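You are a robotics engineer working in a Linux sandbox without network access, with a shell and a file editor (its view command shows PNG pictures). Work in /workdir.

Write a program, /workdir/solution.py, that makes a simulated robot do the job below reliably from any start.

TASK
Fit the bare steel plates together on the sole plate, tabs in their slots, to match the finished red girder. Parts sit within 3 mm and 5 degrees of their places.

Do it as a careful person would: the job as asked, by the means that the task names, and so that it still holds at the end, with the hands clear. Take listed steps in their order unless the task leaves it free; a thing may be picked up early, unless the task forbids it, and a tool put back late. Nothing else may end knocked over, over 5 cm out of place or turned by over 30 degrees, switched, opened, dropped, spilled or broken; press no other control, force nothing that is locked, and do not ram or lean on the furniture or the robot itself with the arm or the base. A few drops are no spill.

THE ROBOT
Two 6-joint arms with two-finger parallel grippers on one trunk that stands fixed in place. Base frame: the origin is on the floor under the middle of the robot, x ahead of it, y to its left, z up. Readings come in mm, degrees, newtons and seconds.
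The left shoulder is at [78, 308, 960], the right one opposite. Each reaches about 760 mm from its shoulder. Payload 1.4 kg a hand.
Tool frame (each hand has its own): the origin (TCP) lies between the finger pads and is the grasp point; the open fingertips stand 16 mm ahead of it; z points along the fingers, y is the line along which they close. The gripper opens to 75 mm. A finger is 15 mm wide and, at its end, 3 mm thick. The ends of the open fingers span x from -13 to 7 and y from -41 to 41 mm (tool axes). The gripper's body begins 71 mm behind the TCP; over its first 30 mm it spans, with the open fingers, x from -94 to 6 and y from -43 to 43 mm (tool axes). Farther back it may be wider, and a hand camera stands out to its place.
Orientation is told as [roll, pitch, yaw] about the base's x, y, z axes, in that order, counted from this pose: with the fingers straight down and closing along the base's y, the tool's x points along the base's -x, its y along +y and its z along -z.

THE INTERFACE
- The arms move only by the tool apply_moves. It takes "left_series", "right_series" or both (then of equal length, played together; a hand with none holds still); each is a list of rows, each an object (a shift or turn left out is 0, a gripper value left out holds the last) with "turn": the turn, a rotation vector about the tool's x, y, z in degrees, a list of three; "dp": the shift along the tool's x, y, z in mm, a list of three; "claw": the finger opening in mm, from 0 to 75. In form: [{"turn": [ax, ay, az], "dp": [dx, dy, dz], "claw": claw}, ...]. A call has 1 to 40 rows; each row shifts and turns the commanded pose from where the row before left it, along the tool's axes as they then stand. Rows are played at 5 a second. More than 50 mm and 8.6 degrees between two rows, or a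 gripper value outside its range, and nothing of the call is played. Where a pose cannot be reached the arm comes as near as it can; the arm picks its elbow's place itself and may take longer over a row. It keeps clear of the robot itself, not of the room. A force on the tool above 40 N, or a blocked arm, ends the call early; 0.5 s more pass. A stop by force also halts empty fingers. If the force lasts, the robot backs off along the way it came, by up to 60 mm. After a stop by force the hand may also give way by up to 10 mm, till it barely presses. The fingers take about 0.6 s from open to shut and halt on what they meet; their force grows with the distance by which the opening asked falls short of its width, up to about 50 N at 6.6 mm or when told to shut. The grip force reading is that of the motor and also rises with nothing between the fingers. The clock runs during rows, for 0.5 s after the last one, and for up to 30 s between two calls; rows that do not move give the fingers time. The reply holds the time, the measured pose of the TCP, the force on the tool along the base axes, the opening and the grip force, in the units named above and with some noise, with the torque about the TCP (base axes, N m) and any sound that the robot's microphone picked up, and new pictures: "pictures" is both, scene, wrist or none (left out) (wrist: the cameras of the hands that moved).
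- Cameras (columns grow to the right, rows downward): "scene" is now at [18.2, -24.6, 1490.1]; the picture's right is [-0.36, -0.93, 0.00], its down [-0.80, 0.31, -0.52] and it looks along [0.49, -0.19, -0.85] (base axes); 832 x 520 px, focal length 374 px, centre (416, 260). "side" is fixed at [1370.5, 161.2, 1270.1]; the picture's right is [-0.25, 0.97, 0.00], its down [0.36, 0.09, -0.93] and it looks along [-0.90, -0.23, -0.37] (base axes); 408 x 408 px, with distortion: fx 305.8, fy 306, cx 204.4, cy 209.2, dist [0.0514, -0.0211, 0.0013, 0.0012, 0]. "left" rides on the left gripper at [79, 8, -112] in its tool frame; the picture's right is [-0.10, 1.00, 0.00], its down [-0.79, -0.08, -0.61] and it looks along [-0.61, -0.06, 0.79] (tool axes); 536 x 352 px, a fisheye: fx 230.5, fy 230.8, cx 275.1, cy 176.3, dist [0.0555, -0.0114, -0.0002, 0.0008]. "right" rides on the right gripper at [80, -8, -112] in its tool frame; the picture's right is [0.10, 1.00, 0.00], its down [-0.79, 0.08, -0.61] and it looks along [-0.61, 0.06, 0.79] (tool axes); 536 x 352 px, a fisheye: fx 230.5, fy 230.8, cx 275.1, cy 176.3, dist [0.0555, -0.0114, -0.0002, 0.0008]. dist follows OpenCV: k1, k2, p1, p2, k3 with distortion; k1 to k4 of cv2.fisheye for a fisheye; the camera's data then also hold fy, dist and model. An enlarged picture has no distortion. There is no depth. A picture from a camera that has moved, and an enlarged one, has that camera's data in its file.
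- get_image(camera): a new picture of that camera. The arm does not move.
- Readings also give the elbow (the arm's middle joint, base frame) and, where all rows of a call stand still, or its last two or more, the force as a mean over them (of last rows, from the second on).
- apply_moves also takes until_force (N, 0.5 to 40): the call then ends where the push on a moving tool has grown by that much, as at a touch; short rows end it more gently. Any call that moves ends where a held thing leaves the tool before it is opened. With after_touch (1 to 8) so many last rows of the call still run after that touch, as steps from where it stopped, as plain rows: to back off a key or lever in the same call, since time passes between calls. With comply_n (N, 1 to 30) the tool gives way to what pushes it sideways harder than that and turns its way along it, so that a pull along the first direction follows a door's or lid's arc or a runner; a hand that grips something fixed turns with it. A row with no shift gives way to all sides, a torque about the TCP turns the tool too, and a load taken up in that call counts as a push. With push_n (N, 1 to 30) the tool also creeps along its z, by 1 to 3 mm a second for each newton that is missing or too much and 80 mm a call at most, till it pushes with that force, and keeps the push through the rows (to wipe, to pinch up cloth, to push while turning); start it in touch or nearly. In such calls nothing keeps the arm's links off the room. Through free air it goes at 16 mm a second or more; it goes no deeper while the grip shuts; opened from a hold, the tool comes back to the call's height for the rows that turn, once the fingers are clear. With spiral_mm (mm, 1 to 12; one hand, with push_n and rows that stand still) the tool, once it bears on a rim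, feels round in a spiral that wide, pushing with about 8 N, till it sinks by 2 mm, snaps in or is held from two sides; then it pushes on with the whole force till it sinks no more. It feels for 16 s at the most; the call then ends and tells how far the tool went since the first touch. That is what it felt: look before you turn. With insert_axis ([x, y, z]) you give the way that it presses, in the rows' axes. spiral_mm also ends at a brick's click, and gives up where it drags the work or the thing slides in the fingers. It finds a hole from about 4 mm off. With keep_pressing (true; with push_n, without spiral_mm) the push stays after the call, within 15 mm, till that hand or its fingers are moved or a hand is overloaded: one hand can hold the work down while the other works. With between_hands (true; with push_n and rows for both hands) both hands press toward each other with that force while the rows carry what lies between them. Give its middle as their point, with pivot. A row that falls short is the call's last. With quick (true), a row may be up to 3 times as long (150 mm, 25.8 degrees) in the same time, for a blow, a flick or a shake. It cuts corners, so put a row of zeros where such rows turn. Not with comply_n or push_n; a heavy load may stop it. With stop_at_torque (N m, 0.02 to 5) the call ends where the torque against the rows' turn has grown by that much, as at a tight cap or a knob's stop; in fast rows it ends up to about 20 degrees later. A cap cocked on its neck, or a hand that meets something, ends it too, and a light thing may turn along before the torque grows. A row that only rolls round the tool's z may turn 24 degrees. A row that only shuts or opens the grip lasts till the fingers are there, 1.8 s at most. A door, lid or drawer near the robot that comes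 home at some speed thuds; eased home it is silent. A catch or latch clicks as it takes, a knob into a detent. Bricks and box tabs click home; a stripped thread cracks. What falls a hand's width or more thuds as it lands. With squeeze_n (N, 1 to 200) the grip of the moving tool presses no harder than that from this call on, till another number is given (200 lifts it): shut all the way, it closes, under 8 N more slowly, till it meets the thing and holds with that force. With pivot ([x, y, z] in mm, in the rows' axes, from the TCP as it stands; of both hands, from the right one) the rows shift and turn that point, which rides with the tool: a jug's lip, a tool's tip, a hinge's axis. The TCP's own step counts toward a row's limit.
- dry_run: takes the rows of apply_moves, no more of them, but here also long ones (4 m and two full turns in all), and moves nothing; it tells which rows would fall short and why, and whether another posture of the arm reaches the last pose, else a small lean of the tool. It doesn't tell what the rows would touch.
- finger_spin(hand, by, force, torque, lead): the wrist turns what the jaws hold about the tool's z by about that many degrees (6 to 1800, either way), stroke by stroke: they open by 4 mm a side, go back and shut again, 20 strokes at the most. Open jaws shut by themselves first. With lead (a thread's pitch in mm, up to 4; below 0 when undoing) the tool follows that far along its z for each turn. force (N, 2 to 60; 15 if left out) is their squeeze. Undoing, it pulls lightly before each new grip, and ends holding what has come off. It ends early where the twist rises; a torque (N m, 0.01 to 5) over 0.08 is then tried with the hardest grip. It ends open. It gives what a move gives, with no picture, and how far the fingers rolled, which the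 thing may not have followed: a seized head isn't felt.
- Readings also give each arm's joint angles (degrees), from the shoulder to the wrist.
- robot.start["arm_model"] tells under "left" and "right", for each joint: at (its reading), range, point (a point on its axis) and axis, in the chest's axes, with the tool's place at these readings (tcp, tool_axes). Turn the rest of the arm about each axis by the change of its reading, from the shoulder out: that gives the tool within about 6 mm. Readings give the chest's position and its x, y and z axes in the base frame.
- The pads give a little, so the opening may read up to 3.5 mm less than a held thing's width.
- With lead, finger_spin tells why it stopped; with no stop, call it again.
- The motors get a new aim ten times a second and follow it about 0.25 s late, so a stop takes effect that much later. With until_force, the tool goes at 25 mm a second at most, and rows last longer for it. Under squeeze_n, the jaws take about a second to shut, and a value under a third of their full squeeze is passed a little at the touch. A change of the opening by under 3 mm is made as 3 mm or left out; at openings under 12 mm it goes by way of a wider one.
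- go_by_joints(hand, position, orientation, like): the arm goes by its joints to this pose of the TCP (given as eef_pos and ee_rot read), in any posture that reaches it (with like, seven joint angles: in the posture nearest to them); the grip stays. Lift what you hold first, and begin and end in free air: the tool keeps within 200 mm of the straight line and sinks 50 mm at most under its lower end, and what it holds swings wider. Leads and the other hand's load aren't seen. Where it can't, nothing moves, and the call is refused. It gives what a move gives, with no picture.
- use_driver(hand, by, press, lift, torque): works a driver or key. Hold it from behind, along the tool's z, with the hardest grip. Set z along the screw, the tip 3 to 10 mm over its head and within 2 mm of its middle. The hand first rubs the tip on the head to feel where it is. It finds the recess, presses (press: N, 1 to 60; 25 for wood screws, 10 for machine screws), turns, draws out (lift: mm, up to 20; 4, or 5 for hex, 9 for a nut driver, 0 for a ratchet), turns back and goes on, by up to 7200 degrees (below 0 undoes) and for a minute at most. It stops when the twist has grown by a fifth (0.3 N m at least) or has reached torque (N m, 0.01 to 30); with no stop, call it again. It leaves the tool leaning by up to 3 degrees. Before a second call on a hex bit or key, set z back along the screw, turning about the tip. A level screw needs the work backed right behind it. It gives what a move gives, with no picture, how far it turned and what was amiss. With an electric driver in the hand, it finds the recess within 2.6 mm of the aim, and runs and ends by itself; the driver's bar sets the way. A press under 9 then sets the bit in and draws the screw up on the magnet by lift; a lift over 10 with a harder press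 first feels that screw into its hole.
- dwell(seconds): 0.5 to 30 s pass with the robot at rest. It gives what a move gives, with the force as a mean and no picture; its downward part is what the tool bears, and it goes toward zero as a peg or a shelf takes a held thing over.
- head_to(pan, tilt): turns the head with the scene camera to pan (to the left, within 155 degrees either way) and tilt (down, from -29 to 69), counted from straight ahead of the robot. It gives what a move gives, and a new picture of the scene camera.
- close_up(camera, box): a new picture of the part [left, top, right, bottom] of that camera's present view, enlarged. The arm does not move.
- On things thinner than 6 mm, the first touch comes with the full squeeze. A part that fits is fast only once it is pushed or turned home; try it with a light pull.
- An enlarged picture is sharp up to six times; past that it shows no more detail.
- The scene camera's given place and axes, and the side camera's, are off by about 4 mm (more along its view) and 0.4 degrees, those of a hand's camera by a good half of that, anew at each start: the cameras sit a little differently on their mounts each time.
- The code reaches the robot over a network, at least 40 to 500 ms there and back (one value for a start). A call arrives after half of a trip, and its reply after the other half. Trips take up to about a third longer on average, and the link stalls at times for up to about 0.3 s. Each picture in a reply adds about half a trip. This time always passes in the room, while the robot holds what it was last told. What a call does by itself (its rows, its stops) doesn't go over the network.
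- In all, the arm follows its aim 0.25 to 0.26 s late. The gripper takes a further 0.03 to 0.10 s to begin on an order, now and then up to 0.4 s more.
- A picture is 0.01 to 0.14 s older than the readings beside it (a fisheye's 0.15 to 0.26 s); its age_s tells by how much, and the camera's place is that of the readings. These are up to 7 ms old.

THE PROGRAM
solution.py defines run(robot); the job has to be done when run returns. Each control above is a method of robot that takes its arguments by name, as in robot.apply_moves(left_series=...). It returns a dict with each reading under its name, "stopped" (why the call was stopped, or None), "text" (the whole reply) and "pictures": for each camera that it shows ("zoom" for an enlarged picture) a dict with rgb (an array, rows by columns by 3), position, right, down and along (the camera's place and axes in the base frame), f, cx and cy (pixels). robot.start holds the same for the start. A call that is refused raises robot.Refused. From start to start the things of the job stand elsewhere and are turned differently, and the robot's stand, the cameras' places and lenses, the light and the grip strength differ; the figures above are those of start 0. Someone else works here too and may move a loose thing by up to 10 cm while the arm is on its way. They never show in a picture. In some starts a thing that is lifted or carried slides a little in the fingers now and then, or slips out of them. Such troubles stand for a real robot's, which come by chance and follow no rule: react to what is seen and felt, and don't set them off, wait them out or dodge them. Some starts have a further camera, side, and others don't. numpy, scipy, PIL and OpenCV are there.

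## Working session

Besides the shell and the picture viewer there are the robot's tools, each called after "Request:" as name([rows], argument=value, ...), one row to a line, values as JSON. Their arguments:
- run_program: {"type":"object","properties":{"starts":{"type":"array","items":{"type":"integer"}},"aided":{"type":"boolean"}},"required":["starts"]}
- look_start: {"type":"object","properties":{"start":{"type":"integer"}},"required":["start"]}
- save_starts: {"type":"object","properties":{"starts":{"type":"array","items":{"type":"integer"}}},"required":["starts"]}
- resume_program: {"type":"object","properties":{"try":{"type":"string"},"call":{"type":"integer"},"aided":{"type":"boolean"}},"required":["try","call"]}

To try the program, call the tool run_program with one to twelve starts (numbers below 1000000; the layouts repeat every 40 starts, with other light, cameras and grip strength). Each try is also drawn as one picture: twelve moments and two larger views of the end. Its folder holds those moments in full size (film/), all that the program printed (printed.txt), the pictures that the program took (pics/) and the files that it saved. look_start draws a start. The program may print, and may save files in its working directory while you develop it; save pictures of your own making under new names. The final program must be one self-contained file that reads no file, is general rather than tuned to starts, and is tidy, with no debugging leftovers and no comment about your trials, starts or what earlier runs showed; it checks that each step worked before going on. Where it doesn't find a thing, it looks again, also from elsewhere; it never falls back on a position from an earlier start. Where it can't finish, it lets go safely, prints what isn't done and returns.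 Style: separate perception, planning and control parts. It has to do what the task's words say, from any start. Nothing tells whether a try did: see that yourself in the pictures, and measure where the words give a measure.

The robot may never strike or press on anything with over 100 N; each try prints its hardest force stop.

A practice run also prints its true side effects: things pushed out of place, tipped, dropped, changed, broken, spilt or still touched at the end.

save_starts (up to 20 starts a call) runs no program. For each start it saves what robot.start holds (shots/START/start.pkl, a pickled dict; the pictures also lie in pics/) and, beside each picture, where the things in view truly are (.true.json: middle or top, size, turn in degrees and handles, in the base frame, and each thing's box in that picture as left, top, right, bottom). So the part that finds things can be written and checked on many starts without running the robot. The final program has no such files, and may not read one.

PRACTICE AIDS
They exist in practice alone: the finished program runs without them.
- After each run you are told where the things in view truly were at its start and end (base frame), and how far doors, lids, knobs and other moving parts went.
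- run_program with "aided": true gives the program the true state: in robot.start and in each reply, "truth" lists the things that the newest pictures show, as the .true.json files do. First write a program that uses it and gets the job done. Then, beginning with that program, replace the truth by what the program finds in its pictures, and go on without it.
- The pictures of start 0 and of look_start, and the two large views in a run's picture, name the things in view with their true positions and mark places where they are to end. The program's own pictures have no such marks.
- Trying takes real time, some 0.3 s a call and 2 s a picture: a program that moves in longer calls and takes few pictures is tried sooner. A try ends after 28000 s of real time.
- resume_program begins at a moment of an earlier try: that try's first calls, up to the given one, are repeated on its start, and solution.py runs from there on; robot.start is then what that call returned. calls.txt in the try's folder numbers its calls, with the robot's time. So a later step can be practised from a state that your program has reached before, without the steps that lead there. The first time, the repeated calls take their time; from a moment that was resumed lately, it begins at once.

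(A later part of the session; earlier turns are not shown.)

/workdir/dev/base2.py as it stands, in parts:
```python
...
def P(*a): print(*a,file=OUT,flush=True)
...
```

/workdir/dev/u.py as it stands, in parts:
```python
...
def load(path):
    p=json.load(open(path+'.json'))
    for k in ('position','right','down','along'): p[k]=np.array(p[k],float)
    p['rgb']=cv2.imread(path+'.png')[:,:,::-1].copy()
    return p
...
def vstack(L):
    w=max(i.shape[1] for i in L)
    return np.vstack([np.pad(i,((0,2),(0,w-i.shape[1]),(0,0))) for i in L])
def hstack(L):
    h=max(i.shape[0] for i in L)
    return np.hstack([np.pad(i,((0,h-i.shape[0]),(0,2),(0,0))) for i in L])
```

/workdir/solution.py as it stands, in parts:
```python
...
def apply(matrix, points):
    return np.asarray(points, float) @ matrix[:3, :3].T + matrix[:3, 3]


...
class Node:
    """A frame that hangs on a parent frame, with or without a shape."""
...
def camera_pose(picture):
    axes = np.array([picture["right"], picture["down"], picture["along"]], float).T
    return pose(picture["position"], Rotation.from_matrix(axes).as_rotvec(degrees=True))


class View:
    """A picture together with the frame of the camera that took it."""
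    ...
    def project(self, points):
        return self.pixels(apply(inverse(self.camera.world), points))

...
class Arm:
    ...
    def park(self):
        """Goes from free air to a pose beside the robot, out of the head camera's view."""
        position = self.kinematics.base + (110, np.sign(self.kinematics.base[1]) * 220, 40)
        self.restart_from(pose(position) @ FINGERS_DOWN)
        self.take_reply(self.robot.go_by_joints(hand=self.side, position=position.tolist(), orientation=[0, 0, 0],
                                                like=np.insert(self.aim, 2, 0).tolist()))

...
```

```bash
cd /workdir; n=$(grep -n "===== end plate left \[-49" runs/011_start1/out.txt | cut -d: -f1); sed -n "$n,$((n+52))p" runs/011_start1/out.txt | cut -c1-150; cat runs/011_start1/printed.txt | head; tail -3 runs/011_start1/calls.txt
```

```text
===== end plate left [-49.    0.   81.9   0.  -30.    0. ] 6.0 sole 1.5s
186 l [355.1 -82.1 858.2  -0.1 -39.5   0.2] err [ 0.8  1.9 -1.6  0.4  0.2 -0.3] F [-0.5, 0.1, 0.0] w 27.8 
187 l [351.7 301.6 886.   -0.3 -29.9   0.2] err [ 0.7  1.8  1.1 -0.2  0.1  0.2] F [0.8, -0.5, 0.8] w 27.8 
188   look jump [ 1.7  1.6  1.4  0.2 -0.8  0.4] 0.6 854 0.3s
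189 l [349.4 299.4 856.1  -0.1 -30.   -0.3] err [-1.3 -0.9 -1.7 -0.  -0.  -0. ] F [0.2, 0.0, 0.6] w 27.8 
190   look jump [-0.6  1.2  0.7 -0.2  0.   0.1] 0.57 883 0.1s
191 l [352.4 299.5 830.5   0.2 -30.1  -0.7] err [ 1.7 -0.9  0.7  0.3 -0.1 -0.5] F [-0.9, 0.5, 0.6] w 27.8 
192   look jump [ 0.1 -0.2 -0.1  0.1 -0.1  0. ] 0.55 874 0.1s
193 l [351.  300.7 831.3  -0.1 -30.1   0. ] err [ 0.2  0.5  1.5 -0.1 -0.1  0.3] F [0.2, -0.2, -0.6] w 27.8 
194   look jump [-0.  -1.4 -0.5  0.1 -0.  -0.3] 0.55 869 0.1s
195 l [350.5 299.8 830.4   0.  -30.2  -0.1] err [-0.4  0.4 -0.3  0.1  0.   0.2] F [2.5, 0.1, 0.9] w 6.0 
196   look jump [ 0.2  0.4 -0.  -0.1  0.1  0. ] 0.55 802 0.1s
   grasp dev [-0.1 -0.2 -0.6  0.6  0.  -0.2]
197 l [349.6 301.3 858.2  -0.5 -30.1   0.2] err [-1.2  1.3 -0.2 -0.4 -0.   0.2] F [0.0, -0.7, -4.5] w 6.0 
198 l [358.3 174.1 863.   -0.7 -30.    0.4] err [ 1.2  0.1  1.6  0.1  0.  -0.1] F [-0.2, -0.1, -2.4] w 6.0 
199   look jump [ 0.2  1.   1.1  0.3  0.7 -0.2] 0.59 670 0.3s
   inhand [ 0.6 -0.4  0.1 -0.7 -0.  -0.3] 0.51 46 [1.19, 0.47, 1.1, 0.43, 0.71, 0.46]
   inhand [0.2 0.6 0.1 0.  0.  0.5] 0.55 131 [0.49, 0.12, 0.99, 0.14, 0.56, 0.16]
201 l [354.9 152.6 839.4   0.3 -29.8  -0.4] err [-1.3  0.7  0.   0.3  0.2 -0.3] F [-0.5, 0.7, -3.4] w 6.0 
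202   look jump [-1.   0.5  0.4 -0.   0.2  0. ] 0.57 649 0.1s
203 l [355.8 152.3 838.2  -0.  -29.9   0.2] err [-0.4  0.4 -1.1 -0.1  0.2  0.3] F [-2.7, 2.1, -2.7] w 6.0 
204   look jump [-0.5 -0.7  0.6 -0.  -0.  -0.1] 0.55 652 0.1s
205 l [361.1 144.4 834.6  -0.5 -31.1   0.5] err [ 4.7 -2.   2.8 -0.8 -1.   0.8] F [-0.4, 1.6, -3.9] w 6.0 
206 l [359.  144.1 833.   -0.4 -30.7   0.1] err [ 2.6 -2.3  1.1 -0.6 -0.6  0.4] F [0.7, 0.5, -1.5] w 6.0 
207   look jump [ 1.4  1.2 -0.3  0.1 -0.   0. ] 0.56 656 0.1s
   miss [ 5.1 -0.  10.  -0.3 -0.7  0.1] shift [0.  1.5 0.  0.  0.  0. ]
208 l [356.4 145.3 834.5  -0.2 -31.2   0.2] err [ 4.  -1.1  2.7 -0.4 -1.2  0.4] F [-0.2, 1.1, -4.3] w 6.0 
209 l [353.7 145.6 832.5  -0.1 -30.6  -0. ] err [ 1.4 -0.8  0.5 -0.3 -0.6  0.1] F [1.2, -0.1, -1.6] w 6.0 
210   look jump [-0.7 -0.5  0.3  0.1 -0.1  0.1] 0.56 642 0.1s
   miss [-2.3  0.1 10.1 -0.1 -0.6  0.1] shift [-4.1  1.5  0.   0.   0.   0. ]
211 l [357.8 146.9 834.7   0.1 -31.3   0.3] err [ 3.5  0.5  3.  -0.2 -1.3  0.6] F [0.3, 0.4, -3.9] w 6.0 
212 l [354.6 147.  832.7  -0.4 -30.1   0.2] err [ 0.5  0.7  0.6 -0.5 -0.1  0.4] F [0.4, 0.1, -1.8] w 6.0 
213   look jump [-0.3 -0.8 -0.1 -0.   0.1 -0.1] 0.58 639 0.2s
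   miss [-2.   0.6  9.3 -0.4  0.  -0. ] shift [-2.2  1.5  0.   0.   0.   0. ]
214 l [360.6 145.1 836.2  -0.4 -31.4   0.5] err [ 4.7 -0.8  4.5 -0.7 -1.3  0.8] F [-1.2, 1.8, -4.4] w 6.0 
215 l [355.  145.7 830.6  -0.3 -30.1   0.1] err [-0.8 -0.2 -1.5 -0.4 -0.   0.2] F [0.8, -0.6, -2.9] w 6.0 
216   look jump [ 0.1  0.4 -0.4 -0.  -0.2  0.1] 0.58 636 0.1s
   miss [-0.9  0.7  7.2 -0.4 -0.2  0. ] shift [-0.6  1.   0.   0.   0.   0. ]
217 l [355.1 144.5 829.6  -0.  -30.3  -0.1] err [-0.6  1.7 -2.5 -0.1 -0.2  0.1] F [-0.2, 0.7, -3.1] w 6.0 
218   look jump [ 0.2  1.   0.1 -0.   0.2  0.1] 0.56 641 0.1s
   miss [-0.9  0.5  6.4 -0.1 -0.   0.1] shift [-0.6 -2.   0.   0.   0.  -0. ]
219 l [356.3 146.8 824.5   0.2 -30.    0. ] err [0.2 2.  1.2 0.2 0.1 0.1] F [-0.4, -0.2, -0.5] w 6.0 
220   look jump [-0.9 -1.3  0.4 -0.   0.  -0.2] 0.55 635 0.2s
   seat [-1.   0.7  1.5  0.1  0.1 -0. ]
221 l [355.7 145.6 824.6   0.  -29.7  -0.3] err [-0.4  0.8  1.3  0.   0.3 -0.3] F [-1.0, 0.5, 0.0] w 6.0 
222   look jump [ 0.6  0.1  0.1  0.1 -0.  -0.1] 0.57 631 0.1s
   seat [-0.3  0.6  1.2  0.   0.3 -0.3]
223 l [355.8 145.2 825.1  -0.3 -29.4  -0.2] err [-0.5 -0.5  0.3 -0.4  0.4  0.2] F [1.3, -0.9, -2.0] w 6.0 
224   look jump [ 0.7  0.9 -0.5  0.  -0.1  0.1] 0.57 630 0.1s
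   relaxed [-0.6  0.6  0.9 -0.3  0.6 -0.2]
225 l [356.1 146.8 825.   -0.4 -29.7  -0.1] err [-0.9  0.2  0.8 -0.5  0.2  0.2] F [1.0, -0.4, -0.6] w 27.8 
226 l [355.9 149.4 863.3  -0.6 -29.7   0.1] err [-0.1  2.9  0.4 -0.2 -0.   0.2] F [-0.1, 0.5, -0.8] w 27.8 
227   look jump [ 0.7 -1.2 -0.2 -0.  -0.2  0. ] 0.56 762 0.1s
346 526.8 s get_image
347 536.4 s apply_moves
348 538.3 s apply_moves
```

```bash
cd /workdir/dev; cat > s1.py <<'EOF'
def main(robot,L,R,scene):
    for a in (L,R): a.park()
    p=robot.head_to(pan=0,tilt=56)['pictures']['scene']
    v=View(p,Node(local=camera_pose(p)))
    def zoom(pts):
        px=v.project(pts);box=np.r_[np.maximum(px.min(0),0),np.minimum(px.max(0),v.size)].astype(int).tolist()
        z=robot.close_up(camera='scene',box=box)['pictures']['zoom'];View(z,Node(local=camera_pose(z)));P(box,z['rgb'].shape,z['f'],p['f'])
    for y0,y1 in ((-680,-200),(-240,240),(200,680)):
        zoom(np.array([(x,y,740) for x in (200,950) for y in (y0,y1)]))
    for b in [scene.sole]+scene.fixtures:
        c=b.local[:3,3]
        zoom(apply(b.local,[(x,y,z) for x in (b.shape.low[0]-25,b.shape.high[0]+25) for y in (b.shape.low[1]-25,b.shape.high[1]+25) for z in (0,110)]))
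EOF
cat ../src/[0-8]*.py base2.py s1.py > ../solution.py
(for i in $(seq 1 40); do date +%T; top -bn1 | sed -n '8,12p' | awk '{print $9,$10,$12}' | tr '\n' '|'; echo; sleep 5; done > /tmp/top.txt 2>&1 &)
```

```text
(no output)
```

Request:
run_program(starts=[0,2,3,4,5,6,8,9,10,11,12,13], aided=true)

```text
start 0: the program ran to its end; ended at 8 s after 12 calls; force stops 0; side effects: none; picture: runs/012_start0/film.png
truly, at the start (base frame, mm): sole plate middle [615.0, -201.0, 745.0], turned -180.0 degrees; slotted web middle [650.0, -440.0, 787.0], turned -90.0 degrees; stiffener middle [550.0, 200.0, 780.0], turned 0.0 degrees; stiffener middle [550.0, 150.0, 780.0], turned 0.0 degrees; stiffener middle [550.0, 50.0, 780.0], turned 0.0 degrees; girder end plate middle [550.0, 250.0, 793.0], turned 0.0 degrees; girder end plate middle [550.0, 100.0, 793.0], turned 0.0 degrees; flange plate middle [435.0, -130.0, 765.0], turned -90.0 degrees; purlin cleat middle [500.0, -415.0, 777.0], turned 0.0 degrees; purlin cleat middle [500.0, -465.0, 777.0], turned 0.0 degrees; slotted gusset middle [501.0, -365.0, 771.0], turned 0.0 degrees; slotted gusset middle [501.0, -515.0, 771.0], turned 0.0 degrees
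truly, at the end (base frame, mm): sole plate middle [615.0, -201.0, 745.0], turned -180.0 degrees; slotted web middle [650.0, -440.0, 787.0], turned -90.0 degrees; stiffener middle [550.0, 200.0, 780.0], turned 0.0 degrees; stiffener middle [550.0, 150.0, 780.0], turned 0.0 degrees; stiffener middle [550.0, 50.0, 780.0], turned 0.0 degrees; girder end plate middle [550.0, 250.0, 793.0], turned 0.0 degrees; girder end plate middle [550.0, 100.0, 793.0], turned 0.0 degrees; flange plate middle [435.0, -130.0, 765.0], turned -90.0 degrees; purlin cleat middle [500.0, -415.0, 777.0], turned 0.0 degrees; purlin cleat middle [500.0, -465.0, 777.0], turned 0.0 degrees; slotted gusset middle [501.0, -365.0, 771.0], turned 0.0 degrees; slotted gusset middle [501.0, -515.0, 771.0], turned 0.0 degrees

start 2: the program ran to its end; ended at 8 s after 12 calls; force stops 0; side effects: none; picture: runs/012_start2/film.png
truly, at the start (base frame, mm): sole plate middle [664.0, -91.0, 745.0], turned 95.0 degrees; slotted web middle [650.0, -390.0, 787.0], turned -90.0 degrees; stiffener middle [550.0, 250.0, 780.0], turned 0.0 degrees; stiffener middle [550.0, 200.0, 780.0], turned 0.0 degrees; stiffener middle [550.0, 100.0, 780.0], turned 0.0 degrees; girder end plate middle [550.0, 300.0, 793.0], turned 0.0 degrees; girder end plate middle [550.0, 150.0, 793.0], turned 0.0 degrees; flange plate middle [435.0, -80.0, 765.0], turned -90.0 degrees; purlin cleat middle [500.0, -365.0, 777.0], turned 0.0 degrees; purlin cleat middle [500.0, -415.0, 777.0], turned 0.0 degrees; slotted gusset middle [500.0, -315.0, 771.0], turned 0.0 degrees; slotted gusset middle [500.0, -465.0, 771.0], turned 0.0 degrees
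truly, at the end (base frame, mm): sole plate middle [664.0, -91.0, 745.0], turned 95.0 degrees; slotted web middle [650.0, -390.0, 787.0], turned -90.0 degrees; stiffener middle [550.0, 250.0, 780.0], turned 0.0 degrees; stiffener middle [550.0, 200.0, 780.0], turned 0.0 degrees; stiffener middle [550.0, 100.0, 780.0], turned 0.0 degrees; girder end plate middle [550.0, 300.0, 793.0], turned 0.0 degrees; girder end plate middle [550.0, 150.0, 793.0], turned 0.0 degrees; flange plate middle [435.0, -80.0, 765.0], turned -90.0 degrees; purlin cleat middle [500.0, -365.0, 777.0], turned 0.0 degrees; purlin cleat middle [500.0, -415.0, 777.0], turned 0.0 degrees; slotted gusset middle [500.0, -315.0, 771.0], turned 0.0 degrees; slotted gusset middle [500.0, -465.0, 771.0], turned 0.0 degrees

start 3: the program ran to its end; ended at 10 s after 12 calls; force stops 0; side effects: none; picture: runs/012_start3/film.png
truly, at the start (base frame, mm): sole plate middle [642.0, -64.0, 745.0], turned -118.0 degrees; slotted web middle [650.0, -390.0, 787.0], turned -90.0 degrees; stiffener middle [550.0, 250.0, 780.0], turned 0.0 degrees; stiffener middle [550.0, 200.0, 780.0], turned 0.0 degrees; stiffener middle [550.0, 100.0, 780.0], turned 0.0 degrees; girder end plate middle [550.0, 300.0, 793.0], turned 0.0 degrees; girder end plate middle [550.0, 150.0, 793.0], turned 0.0 degrees; flange plate middle [439.0, -84.0, 765.0], turned -86.0 degrees; purlin cleat middle [500.0, -365.0, 777.0], turned 0.0 degrees; purlin cleat middle [500.0, -415.0, 777.0], turned 0.0 degrees; slotted gusset middle [500.0, -315.0, 771.0], turned 0.0 degrees; slotted gusset middle [500.0, -465.0, 771.0], turned 0.0 degrees
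truly, at the end (base frame, mm): sole plate middle [642.0, -64.0, 745.0], turned -118.0 degrees; slotted web middle [650.0, -390.0, 787.0], turned -90.0 degrees; stiffener middle [550.0, 250.0, 780.0], turned 0.0 degrees; stiffener middle [550.0, 200.0, 780.0], turned 0.0 degrees; stiffener middle [550.0, 100.0, 780.0], turned 0.0 degrees; girder end plate middle [550.0, 300.0, 793.0], turned 0.0 degrees; girder end plate middle [550.0, 150.0, 793.0], turned 0.0 degrees; flange plate middle [439.0, -84.0, 765.0], turned -86.0 degrees; purlin cleat middle [500.0, -365.0, 777.0], turned 0.0 degrees; purlin cleat middle [500.0, -415.0, 777.0], turned 0.0 degrees; slotted gusset middle [500.0, -315.0, 771.0], turned 0.0 degrees; slotted gusset middle [500.0, -465.0, 771.0], turned 0.0 degrees

start 4: the program ran to its end; ended at 12 s after 12 calls; force stops 0; side effects: none; picture: runs/012_start4/film.png
truly, at the start (base frame, mm): sole plate middle [583.0, -42.0, 745.0], turned 117.0 degrees; slotted web middle [600.0, -340.0, 787.0], turned -90.0 degrees; stiffener middle [500.0, 300.0, 780.0], turned 0.0 degrees; stiffener middle [500.0, 250.0, 780.0], turned 0.0 degrees; stiffener middle [500.0, 150.0, 780.0], turned 0.0 degrees; girder end plate middle [500.0, 350.0, 793.0], turned 0.0 degrees; girder end plate middle [500.0, 200.0, 793.0], turned 0.0 degrees; flange plate middle [385.0, -30.0, 765.0], turned -90.0 degrees; purlin cleat middle [450.0, -315.0, 777.0], turned 0.0 degrees; purlin cleat middle [450.0, -365.0, 777.0], turned 0.0 degrees; slotted gusset middle [450.0, -265.0, 771.0], turned 0.0 degrees; slotted gusset middle [450.0, -415.0, 771.0], turned 0.0 degrees
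truly, at the end (base frame, mm): sole plate middle [583.0, -42.0, 745.0], turned 117.0 degrees; slotted web middle [600.0, -340.0, 787.0], turned -90.0 degrees; stiffener middle [500.0, 300.0, 780.0], turned 0.0 degrees; stiffener middle [500.0, 250.0, 780.0], turned 0.0 degrees; stiffener middle [500.0, 150.0, 780.0], turned 0.0 degrees; girder end plate middle [500.0, 350.0, 793.0], turned 0.0 degrees; girder end plate middle [500.0, 200.0, 793.0], turned 0.0 degrees; flange plate middle [385.0, -30.0, 765.0], turned -90.0 degrees; purlin cleat middle [450.0, -315.0, 777.0], turned 0.0 degrees; purlin cleat middle [450.0, -365.0, 777.0], turned 0.0 degrees; slotted gusset middle [450.0, -265.0, 771.0], turned 0.0 degrees; slotted gusset middle [450.0, -415.0, 771.0], turned 0.0 degrees

start 5: the program ran to its end; ended at 6 s after 12 calls; force stops 0; side effects: none; picture: runs/012_start5/film.png
truly, at the start (base frame, mm): sole plate middle [624.0, 58.0, 745.0], turned -73.0 degrees; slotted web middle [650.0, -240.0, 787.0], turned -90.0 degrees; stiffener middle [550.0, 400.0, 780.0], turned 0.0 degrees; stiffener middle [550.0, 350.0, 780.0], turned 0.0 degrees; stiffener middle [550.0, 250.0, 780.0], turned 0.0 degrees; girder end plate middle [550.0, 450.0, 793.0], turned 0.0 degrees; girder end plate middle [550.0, 300.0, 793.0], turned 0.0 degrees; flange plate middle [435.0, 70.0, 765.0], turned -90.0 degrees; purlin cleat middle [500.0, -215.0, 777.0], turned 0.0 degrees; purlin cleat middle [500.0, -265.0, 777.0], turned 0.0 degrees; slotted gusset middle [500.0, -165.0, 771.0], turned 0.0 degrees; slotted gusset middle [500.0, -315.0, 771.0], turned 0.0 degrees
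truly, at the end (base frame, mm): sole plate middle [624.0, 58.0, 745.0], turned -73.0 degrees; slotted web middle [650.0, -240.0, 787.0], turned -90.0 degrees; stiffener middle [550.0, 400.0, 780.0], turned 0.0 degrees; stiffener middle [550.0, 350.0, 780.0], turned 0.0 degrees; stiffener middle [550.0, 250.0, 780.0], turned 0.0 degrees; girder end plate middle [550.0, 450.0, 793.0], turned 0.0 degrees; girder end plate middle [550.0, 300.0, 793.0], turned 0.0 degrees; flange plate middle [435.0, 70.0, 765.0], turned -90.0 degrees; purlin cleat middle [500.0, -215.0, 777.0], turned 0.0 degrees; purlin cleat middle [500.0, -265.0, 777.0], turned 0.0 degrees; slotted gusset middle [500.0, -165.0, 771.0], turned 0.0 degrees; slotted gusset middle [500.0, -315.0, 771.0], turned 0.0 degrees

start 6: the program ran to its end; ended at 10 s after 12 calls; force stops 0; side effects: none; picture: runs/012_start6/film.png
truly, at the start (base frame, mm): sole plate middle [512.0, -101.0, 745.0], turned -14.0 degrees; slotted web middle [550.0, -340.0, 787.0], turned -90.0 degrees; stiffener middle [450.0, 300.0, 780.0], turned 0.0 degrees; stiffener middle [450.0, 250.0, 780.0], turned 0.0 degrees; stiffener middle [450.0, 150.0, 780.0], turned 0.0 degrees; girder end plate middle [450.0, 350.0, 793.0], turned 0.0 degrees; girder end plate middle [450.0, 200.0, 793.0], turned 0.0 degrees; flange plate middle [335.0, -30.0, 765.0], turned -90.0 degrees; purlin cleat middle [400.0, -315.0, 777.0], turned 0.0 degrees; purlin cleat middle [400.0, -365.0, 777.0], turned 0.0 degrees; slotted gusset middle [400.0, -265.0, 771.0], turned 0.0 degrees; slotted gusset middle [400.0, -415.0, 771.0], turned 0.0 degrees
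truly, at the end (base frame, mm): sole plate middle [512.0, -101.0, 745.0], turned -14.0 degrees; slotted web middle [550.0, -340.0, 787.0], turned -90.0 degrees; stiffener middle [450.0, 300.0, 780.0], turned 0.0 degrees; stiffener middle [450.0, 250.0, 780.0], turned 0.0 degrees; stiffener middle [450.0, 150.0, 780.0], turned 0.0 degrees; girder end plate middle [450.0, 350.0, 793.0], turned 0.0 degrees; girder end plate middle [450.0, 200.0, 793.0], turned 0.0 degrees; flange plate middle [335.0, -30.0, 765.0], turned -90.0 degrees; purlin cleat middle [400.0, -315.0, 777.0], turned 0.0 degrees; purlin cleat middle [400.0, -365.0, 777.0], turned 0.0 degrees; slotted gusset middle [400.0, -265.0, 771.0], turned 0.0 degrees; slotted gusset middle [400.0, -415.0, 771.0], turned 0.0 degrees

start 8: the program ran to its end; ended at 9 s after 12 calls; force stops 0; side effects: none; picture: runs/012_start8/film.png
truly, at the start (base frame, mm): sole plate middle [594.0, 123.0, 745.0], turned -92.0 degrees; slotted web middle [550.0, -240.0, 787.0], turned -90.0 degrees; stiffener middle [450.0, 400.0, 780.0], turned 0.0 degrees; stiffener middle [450.0, 350.0, 780.0], turned 0.0 degrees; stiffener middle [450.0, 250.0, 780.0], turned 0.0 degrees; girder end plate middle [450.0, 450.0, 793.0], turned 0.0 degrees; girder end plate middle [450.0, 300.0, 793.0], turned 0.0 degrees; flange plate middle [335.0, 70.0, 765.0], turned -90.0 degrees; purlin cleat middle [400.0, -215.0, 777.0], turned 0.0 degrees; purlin cleat middle [400.0, -265.0, 777.0], turned 0.0 degrees; slotted gusset middle [400.0, -165.0, 771.0], turned 0.0 degrees; slotted gusset middle [400.0, -315.0, 771.0], turned 0.0 degrees
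truly, at the end (base frame, mm): sole plate middle [594.0, 123.0, 745.0], turned -92.0 degrees; slotted web middle [550.0, -240.0, 787.0], turned -90.0 degrees; stiffener middle [450.0, 400.0, 780.0], turned 0.0 degrees; stiffener middle [450.0, 350.0, 780.0], turned 0.0 degrees; stiffener middle [450.0, 250.0, 780.0], turned 0.0 degrees; girder end plate middle [450.0, 450.0, 793.0], turned 0.0 degrees; girder end plate middle [450.0, 300.0, 793.0], turned 0.0 degrees; flange plate middle [335.0, 70.0, 765.0], turned -90.0 degrees; purlin cleat middle [400.0, -215.0, 777.0], turned 0.0 degrees; purlin cleat middle [400.0, -265.0, 777.0], turned 0.0 degrees; slotted gusset middle [400.0, -165.0, 771.0], turned 0.0 degrees; slotted gusset middle [400.0, -315.0, 771.0], turned 0.0 degrees

start 9: the program ran to its end; ended at 7 s after 12 calls; force stops 0; side effects: none; picture: runs/012_start9/film.png
truly, at the start (base frame, mm): sole plate middle [593.0, 48.0, 745.0], turned -77.0 degrees; slotted web middle [650.0, -240.0, 787.0], turned -90.0 degrees; stiffener middle [550.0, 400.0, 780.0], turned 0.0 degrees; stiffener middle [550.0, 350.0, 780.0], turned 0.0 degrees; stiffener middle [550.0, 250.0, 780.0], turned 0.0 degrees; girder end plate middle [550.0, 450.0, 793.0], turned 0.0 degrees; girder end plate middle [550.0, 300.0, 793.0], turned 0.0 degrees; flange plate middle [435.0, 70.0, 765.0], turned -90.0 degrees; purlin cleat middle [500.0, -215.0, 777.0], turned 0.0 degrees; purlin cleat middle [500.0, -265.0, 777.0], turned 0.0 degrees; slotted gusset middle [500.0, -165.0, 771.0], turned 0.0 degrees; slotted gusset middle [500.0, -315.0, 771.0], turned 0.0 degrees
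truly, at the end (base frame, mm): sole plate middle [593.0, 48.0, 745.0], turned -77.0 degrees; slotted web middle [650.0, -240.0, 787.0], turned -90.0 degrees; stiffener middle [550.0, 400.0, 780.0], turned 0.0 degrees; stiffener middle [550.0, 350.0, 780.0], turned 0.0 degrees; stiffener middle [550.0, 250.0, 780.0], turned 0.0 degrees; girder end plate middle [550.0, 450.0, 793.0], turned 0.0 degrees; girder end plate middle [550.0, 300.0, 793.0], turned 0.0 degrees; flange plate middle [435.0, 70.0, 765.0], turned -90.0 degrees; purlin cleat middle [500.0, -215.0, 777.0], turned 0.0 degrees; purlin cleat middle [500.0, -265.0, 777.0], turned 0.0 degrees; slotted gusset middle [500.0, -165.0, 771.0], turned 0.0 degrees; slotted gusset middle [500.0, -315.0, 771.0], turned 0.0 degrees

start 10: the program ran to its end; ended at 5 s after 12 calls; force stops 0; side effects: none; picture: runs/012_start10/film.png
truly, at the start (base frame, mm): sole plate middle [563.0, 4.0, 745.0], turned -109.0 degrees; slotted web middle [600.0, -290.0, 787.0], turned -90.0 degrees; stiffener middle [500.0, 350.0, 780.0], turned 0.0 degrees; stiffener middle [500.0, 300.0, 780.0], turned 0.0 degrees; stiffener middle [500.0, 200.0, 780.0], turned 0.0 degrees; girder end plate middle [500.0, 400.0, 793.0], turned 0.0 degrees; girder end plate middle [500.0, 250.0, 793.0], turned 0.0 degrees; flange plate middle [380.0, 17.0, 765.0], turned -87.0 degrees; purlin cleat middle [450.0, -265.0, 777.0], turned 0.0 degrees; purlin cleat middle [450.0, -315.0, 777.0], turned 0.0 degrees; slotted gusset middle [450.0, -215.0, 771.0], turned 0.0 degrees; slotted gusset middle [450.0, -365.0, 771.0], turned 0.0 degrees
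truly, at the end (base frame, mm): sole plate middle [563.0, 4.0, 745.0], turned -109.0 degrees; slotted web middle [600.0, -290.0, 787.0], turned -90.0 degrees; stiffener middle [500.0, 350.0, 780.0], turned 0.0 degrees; stiffener middle [500.0, 300.0, 780.0], turned 0.0 degrees; stiffener middle [500.0, 200.0, 780.0], turned 0.0 degrees; girder end plate middle [500.0, 400.0, 793.0], turned 0.0 degrees; girder end plate middle [500.0, 250.0, 793.0], turned 0.0 degrees; flange plate middle [380.0, 17.0, 765.0], turned -87.0 degrees; purlin cleat middle [450.0, -265.0, 777.0], turned 0.0 degrees; purlin cleat middle [450.0, -315.0, 777.0], turned 0.0 degrees; slotted gusset middle [450.0, -215.0, 771.0], turned 0.0 degrees; slotted gusset middle [450.0, -365.0, 771.0], turned 0.0 degrees

start 11: the program ran to its end; ended at 6 s after 12 calls; force stops 0; side effects: none; picture: runs/012_start11/film.png
truly, at the start (base frame, mm): sole plate middle [462.0, -134.0, 745.0], turned -144.0 degrees; slotted web middle [500.0, -390.0, 787.0], turned -90.0 degrees; stiffener middle [400.0, 250.0, 780.0], turned 0.0 degrees; stiffener middle [400.0, 200.0, 780.0], turned 0.0 degrees; stiffener middle [400.0, 100.0, 780.0], turned 0.0 degrees; girder end plate middle [400.0, 300.0, 793.0], turned 0.0 degrees; girder end plate middle [400.0, 150.0, 793.0], turned 0.0 degrees; flange plate middle [283.0, -81.0, 765.0], turned -87.0 degrees; purlin cleat middle [350.0, -365.0, 777.0], turned 0.0 degrees; purlin cleat middle [350.0, -415.0, 777.0], turned 0.0 degrees; slotted gusset middle [350.0, -315.0, 771.0], turned 0.0 degrees; slotted gusset middle [350.0, -465.0, 771.0], turned 0.0 degrees
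truly, at the end (base frame, mm): sole plate middle [462.0, -134.0, 745.0], turned -144.0 degrees; slotted web middle [500.0, -390.0, 787.0], turned -90.0 degrees; stiffener middle [400.0, 250.0, 780.0], turned 0.0 degrees; stiffener middle [400.0, 200.0, 780.0], turned 0.0 degrees; stiffener middle [400.0, 100.0, 780.0], turned 0.0 degrees; girder end plate middle [400.0, 300.0, 793.0], turned 0.0 degrees; girder end plate middle [400.0, 150.0, 793.0], turned 0.0 degrees; flange plate middle [283.0, -81.0, 765.0], turned -87.0 degrees; purlin cleat middle [350.0, -365.0, 777.0], turned 0.0 degrees; purlin cleat middle [350.0, -415.0, 777.0], turned 0.0 degrees; slotted gusset middle [350.0, -315.0, 771.0], turned 0.0 degrees; slotted gusset middle [350.0, -465.0, 771.0], turned 0.0 degrees

start 12: the program ran to its end; ended at 6 s after 12 calls; force stops 0; side effects: none; picture: runs/012_start12/film.png
truly, at the start (base frame, mm): sole plate middle [564.0, -148.0, 745.0], turned -52.0 degrees; slotted web middle [600.0, -440.0, 787.0], turned -90.0 degrees; stiffener middle [500.0, 200.0, 780.0], turned 0.0 degrees; stiffener middle [500.0, 150.0, 780.0], turned 0.0 degrees; stiffener middle [500.0, 50.0, 780.0], turned 0.0 degrees; girder end plate middle [500.0, 250.0, 793.0], turned 0.0 degrees; girder end plate middle [500.0, 100.0, 793.0], turned 0.0 degrees; flange plate middle [384.0, -136.0, 765.0], turned -94.0 degrees; purlin cleat middle [450.0, -415.0, 777.0], turned 0.0 degrees; purlin cleat middle [450.0, -465.0, 777.0], turned 0.0 degrees; slotted gusset middle [450.0, -365.0, 771.0], turned 0.0 degrees; slotted gusset middle [450.0, -515.0, 771.0], turned 0.0 degrees
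truly, at the end (base frame, mm): sole plate middle [564.0, -148.0, 745.0], turned -52.0 degrees; slotted web middle [600.0, -440.0, 787.0], turned -90.0 degrees; stiffener middle [500.0, 200.0, 780.0], turned 0.0 degrees; stiffener middle [500.0, 150.0, 780.0], turned 0.0 degrees; stiffener middle [500.0, 50.0, 780.0], turned 0.0 degrees; girder end plate middle [500.0, 250.0, 793.0], turned 0.0 degrees; girder end plate middle [500.0, 100.0, 793.0], turned 0.0 degrees; flange plate middle [384.0, -136.0, 765.0], turned -94.0 degrees; purlin cleat middle [450.0, -415.0, 777.0], turned 0.0 degrees; purlin cleat middle [450.0, -465.0, 777.0], turned 0.0 degrees; slotted gusset middle [450.0, -365.0, 771.0], turned 0.0 degrees; slotted gusset middle [450.0, -515.0, 771.0], turned 0.0 degrees

start 13: the program ran to its end; ended at 5 s after 12 calls; force stops 0; side effects: none; picture: runs/012_start13/film.png
truly, at the start (base frame, mm): sole plate middle [583.0, 9.0, 745.0], turned 78.0 degrees; slotted web middle [650.0, -290.0, 787.0], turned -90.0 degrees; stiffener middle [550.0, 350.0, 780.0], turned 0.0 degrees; stiffener middle [550.0, 300.0, 780.0], turned 0.0 degrees; stiffener middle [550.0, 200.0, 780.0], turned 0.0 degrees; girder end plate middle [550.0, 400.0, 793.0], turned 0.0 degrees; girder end plate middle [550.0, 250.0, 793.0], turned 0.0 degrees; flange plate middle [435.0, 20.0, 765.0], turned -90.0 degrees; purlin cleat middle [500.0, -265.0, 777.0], turned 0.0 degrees; purlin cleat middle [500.0, -315.0, 777.0], turned 0.0 degrees; slotted gusset middle [500.0, -215.0, 771.0], turned 0.0 degrees; slotted gusset middle [500.0, -365.0, 771.0], turned 0.0 degrees
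truly, at the end (base frame, mm): sole plate middle [583.0, 9.0, 745.0], turned 78.0 degrees; slotted web middle [650.0, -290.0, 787.0], turned -90.0 degrees; stiffener middle [550.0, 350.0, 780.0], turned 0.0 degrees; stiffener middle [550.0, 300.0, 780.0], turned 0.0 degrees; stiffener middle [550.0, 200.0, 780.0], turned 0.0 degrees; girder end plate middle [550.0, 400.0, 793.0], turned 0.0 degrees; girder end plate middle [550.0, 250.0, 793.0], turned 0.0 degrees; flange plate middle [435.0, 20.0, 765.0], turned -90.0 degrees; purlin cleat middle [500.0, -265.0, 777.0], turned 0.0 degrees; purlin cleat middle [500.0, -315.0, 777.0], turned 0.0 degrees; slotted gusset middle [500.0, -215.0, 771.0], turned 0.0 degrees; slotted gusset middle [500.0, -365.0, 771.0], turned 0.0 degrees
```

```bash
head -40 /tmp/top.txt | paste - - | cut -c1-140; cat /workdir/runs/012_start0/out.txt
```

```text
09:45:00	4.9 0.3 process_a+|4.9 0.0 ksoftirqd+|0.0 0.0 kthreadd|0.0 0.0 pool_work+|0.0 0.0 kworker/R+|
09:45:05	4.9 0.3 process_a+|0.0 0.0 kthreadd|0.0 0.0 pool_work+|0.0 0.0 kworker/R+|0.0 0.0 kworker/R+|
09:45:10	9.7 0.3 process_a+|0.0 0.0 kthreadd|0.0 0.0 pool_work+|0.0 0.0 kworker/R+|0.0 0.0 kworker/R+|
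09:45:15	5.0 0.3 process_a+|0.0 0.0 kthreadd|0.0 0.0 pool_work+|0.0 0.0 kworker/R+|0.0 0.0 kworker/R+|
09:45:21	0.0 0.3 process_a+|0.0 0.0 kthreadd|0.0 0.0 pool_work+|0.0 0.0 kworker/R+|0.0 0.0 kworker/R+|
09:45:26	4.9 0.3 process_a+|0.0 0.0 kthreadd|0.0 0.0 pool_work+|0.0 0.0 kworker/R+|0.0 0.0 kworker/R+|
09:45:31	0.0 0.3 process_a+|0.0 0.0 kthreadd|0.0 0.0 pool_work+|0.0 0.0 kworker/R+|0.0 0.0 kworker/R+|
09:45:36	0.0 0.3 process_a+|0.0 0.0 kthreadd|0.0 0.0 pool_work+|0.0 0.0 kworker/R+|0.0 0.0 kworker/R+|
09:45:42	4.9 0.3 python3.13|0.0 0.3 process_a+|0.0 0.0 kthreadd|0.0 0.0 pool_work+|0.0 0.0 kworker/R+|
09:45:47	4.9 0.3 python3.13|4.9 0.0 kdamond.0|0.0 0.3 process_a+|0.0 0.0 kthreadd|0.0 0.0 pool_work+|
09:45:52	0.0 0.3 process_a+|0.0 0.0 kthreadd|0.0 0.0 pool_work+|0.0 0.0 kworker/R+|0.0 0.0 kworker/R+|
09:45:57	0.0 0.3 process_a+|0.0 0.0 kthreadd|0.0 0.0 pool_work+|0.0 0.0 kworker/R+|0.0 0.0 kworker/R+|
09:46:03	33.2 0.5 python3.13|14.2 0.4 process_a+|4.7 0.3 python3.13|4.7 0.4 python3.13|0.0 0.0 kthreadd|
09:46:08	0.0 0.4 process_a+|0.0 0.0 kthreadd|0.0 0.0 pool_work+|0.0 0.0 kworker/R+|0.0 0.0 kworker/R+|
09:46:13	4.8 0.4 process_a+|0.0 0.0 kthreadd|0.0 0.0 pool_work+|0.0 0.0 kworker/R+|0.0 0.0 kworker/R+|
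09:46:18	19.7 3.4 python3.13|19.7 3.4 python3.13|9.8 0.4 python3.13|4.9 0.4 process_a+|4.9 0.3 python3.13|
09:46:24	4.9 0.0 rcu_preem+|0.0 0.4 process_a+|0.0 0.0 kthreadd|0.0 0.0 pool_work+|0.0 0.0 kworker/R+|
09:46:29	4.9 0.4 process_a+|4.9 0.0 kworker/1+|0.0 0.0 kthreadd|0.0 0.0 pool_work+|0.0 0.0 kworker/R+|
09:46:34	19.2 0.4 python3.13|4.8 0.4 process_a+|0.0 0.0 kthreadd|0.0 0.0 pool_work+|0.0 0.0 kworker/R+|
09:46:39	84.4 1.6 python3.13|4.2 0.3 python3.13|4.2 0.0 kdamond.0|4.2 0.1 top|0.0 0.4 process_a+|
1 l [170.6 522.4 999.7   0.7   0.2   0.4] err [ 0.5  2.4 -0.3  0.7  0.2  0.4] F [1.6, 1.6, 0.9] w 75.1 
2 r [ 170.9 -520.9 1000.2   -0.4    0.2    0. ] err [ 0.8 -0.9  0.2 -0.4  0.2 -0. ] F [1.4, 0.4, -0.4] w 75.1 
[480, 146, 767, 403] (520, 832, 3) 756.2 373.7
[291, 147, 539, 403] (520, 832, 3) 759.1 373.7
[63, 147, 349, 403] (520, 832, 3) 759.1 373.7
[458, 158, 550, 286] (520, 832, 3) 1518.3 373.7
[523, 177, 673, 239] (520, 832, 3) 2073.0 373.7
[541, 215, 695, 301] (520, 832, 3) 2019.1 373.7
[271, 197, 415, 285] (520, 832, 3) 2159.3 373.7
[421, 245, 541, 321] (520, 832, 3) 2557.1 373.7
[408, 113, 531, 197] (520, 832, 3) 2313.6 373.7
```

```bash
cd /workdir/dev; cat lib.py; cat > v1.py <<'EOF'
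from lib import *
ims=[]
for s in (0,2,3,4,5,6,8,9,10,11,12,13):
    L=pickle.load(open(f'../runs/012_start{s}/log.pkl','rb'))
    pics=[l['pic'] for l in L if l['tag']=='pic']
    print(s,pics[0]['f'],pics[0]['position'],np.round(pics[0]['along'],2))
    ims.append(cv2.resize(pics[0]['rgb'][60:440,60:772],None,fx=.7,fy=.7,interpolation=cv2.INTER_AREA))
cv2.imwrite('../v/a.png',np.vstack([np.hstack(ims[i:i+3]) for i in range(0,12,3)])[...,::-1])
EOF
python3 v1.py; ls ../runs/012_start0/pics
```

```text
import glob,pickle,json,time,sys
for _f in sorted(glob.glob('/workdir/src/[0-8]*.py')): exec(compile(open(_f).read(),_f,'exec'))
from u import load,hstack,vstack
np.set_printoptions(precision=2,suppress=True,linewidth=200)
def rundir(n): return sorted(glob.glob(f'/workdir/runs/{int(n):03d}_*'))[0]
def getlog(n): return pickle.load(open(rundir(n)+'/log.pkl','rb'))
def pic(e): return list(e['reply']['pictures'].values())[0]
def draw(view,contours,s=2,gamma=0.75):
    im=cv2.resize((255*(np.clip(view.image[:,:,::-1],0,255)/255)**gamma*(0.7+0.3*view.usable[...,None])).astype(np.uint8),None,fx=s,fy=s,interpolation=cv2.INTER_CUBIC)
    for c in contours:
        if c.view is not view: continue
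        w=c.match(1.6)[1] if c.levels is not None else np.ones(len(c.points))
        for p,a in zip(c.pixels(),w):
            x,y=np.round((p+.5)*s-.5).astype(int)
            if 0<=y<im.shape[0] and 0<=x<im.shape[1]: im[y:y+1+(s>1),x:x+1+(s>1)]=(0,255,0) if a>.4 else (0,0,255)
    return im
def save(im,n='a'): cv2.imwrite(f'/workdir/v/{n}.png',im)
def truth_nodes(T):
    S={'sole plate':SOLE,'slotted web':WEB,'stiffener':STIFFENER,'girder end plate':END_PLATE,'flange plate':FLANGE,'purlin cleat':CLEAT,'slotted gusset':GUSSET}
    N=[]
    for t in T:
        if t['name'] in S:
            x,y,_=t['centre']
            if t['name']=='slotted gusset': x=round(x/50)*50
            N.append(Node(S[t['name']],level_pose(x,y,t['foot_top_z'][0],t['yaw'])))
    w=[n for n in N if n.shape is WEB][0].local[:2,3]
    N+=[Node(WEB_RACK,level_pose(*w,740,-90)),Node(CLEAT_RACK,level_pose(*(w+(-150,0)),740)),Node(PLATE_RACK,level_pose(*(w+(-100,590)),740)),Node(BEARER,level_pose(*(w+(-215,310)),740,-90))]
    return N
def rd(r,h): return pose(r[h+'_eef_pos'],Rotation.from_euler('xyz',r[h+'_ee_rot'],degrees=True).as_rotvec(degrees=True))@FINGERS_DOWN
def shot(s): return pickle.load(open(f'/workdir/shots/{s}/start.pkl','rb'))
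0 373.7 [  25.8   -0.1 1493.5] [ 0.56 -0.   -0.83]
2 406.1 [  25.8   -0.1 1493.5] [ 0.56 -0.   -0.83]
3 379.1 [  25.7   -0.1 1493.3] [ 0.56 -0.   -0.83]
4 356.8 [  25.8    0.  1493.3] [ 0.56  0.   -0.83]
5 358.7 [  25.7    0.  1493.2] [ 0.56 -0.   -0.83]
6 396.3 [  25.8    0.  1493.4] [ 0.56  0.   -0.83]
8 324.5 [  25.8   -0.1 1493.4] [ 0.56 -0.   -0.83]
9 354.0 [  25.7    0.  1493.3] [ 0.56  0.   -0.83]
10 354.1 [  25.6   -0.  1493.3] [ 0.56 -0.   -0.83]
11 327.5 [  25.8   -0.1 1493.5] [ 0.56 -0.   -0.83]
12 376.0 [  25.7   -0.  1493.3] [ 0.56 -0.   -0.83]
13 369.7 [  25.8    0.1 1493.4] [ 0.56  0.   -0.83]
000_left.json
000_left.png
000_right.json
000_right.png
000_scene.json
000_scene.png
000_side.json
000_side.png
003_scene.json
003_scene.png
004_zoom.json
004_zoom.png
005_zoom.json
005_zoom.png
006_zoom.json
006_zoom.png
007_zoom.json
007_zoom.png
008_zoom.json
008_zoom.png
009_zoom.json
009_zoom.png
010_zoom.json
010_zoom.png
011_zoom.json
011_zoom.png
012_zoom.json
012_zoom.png
```

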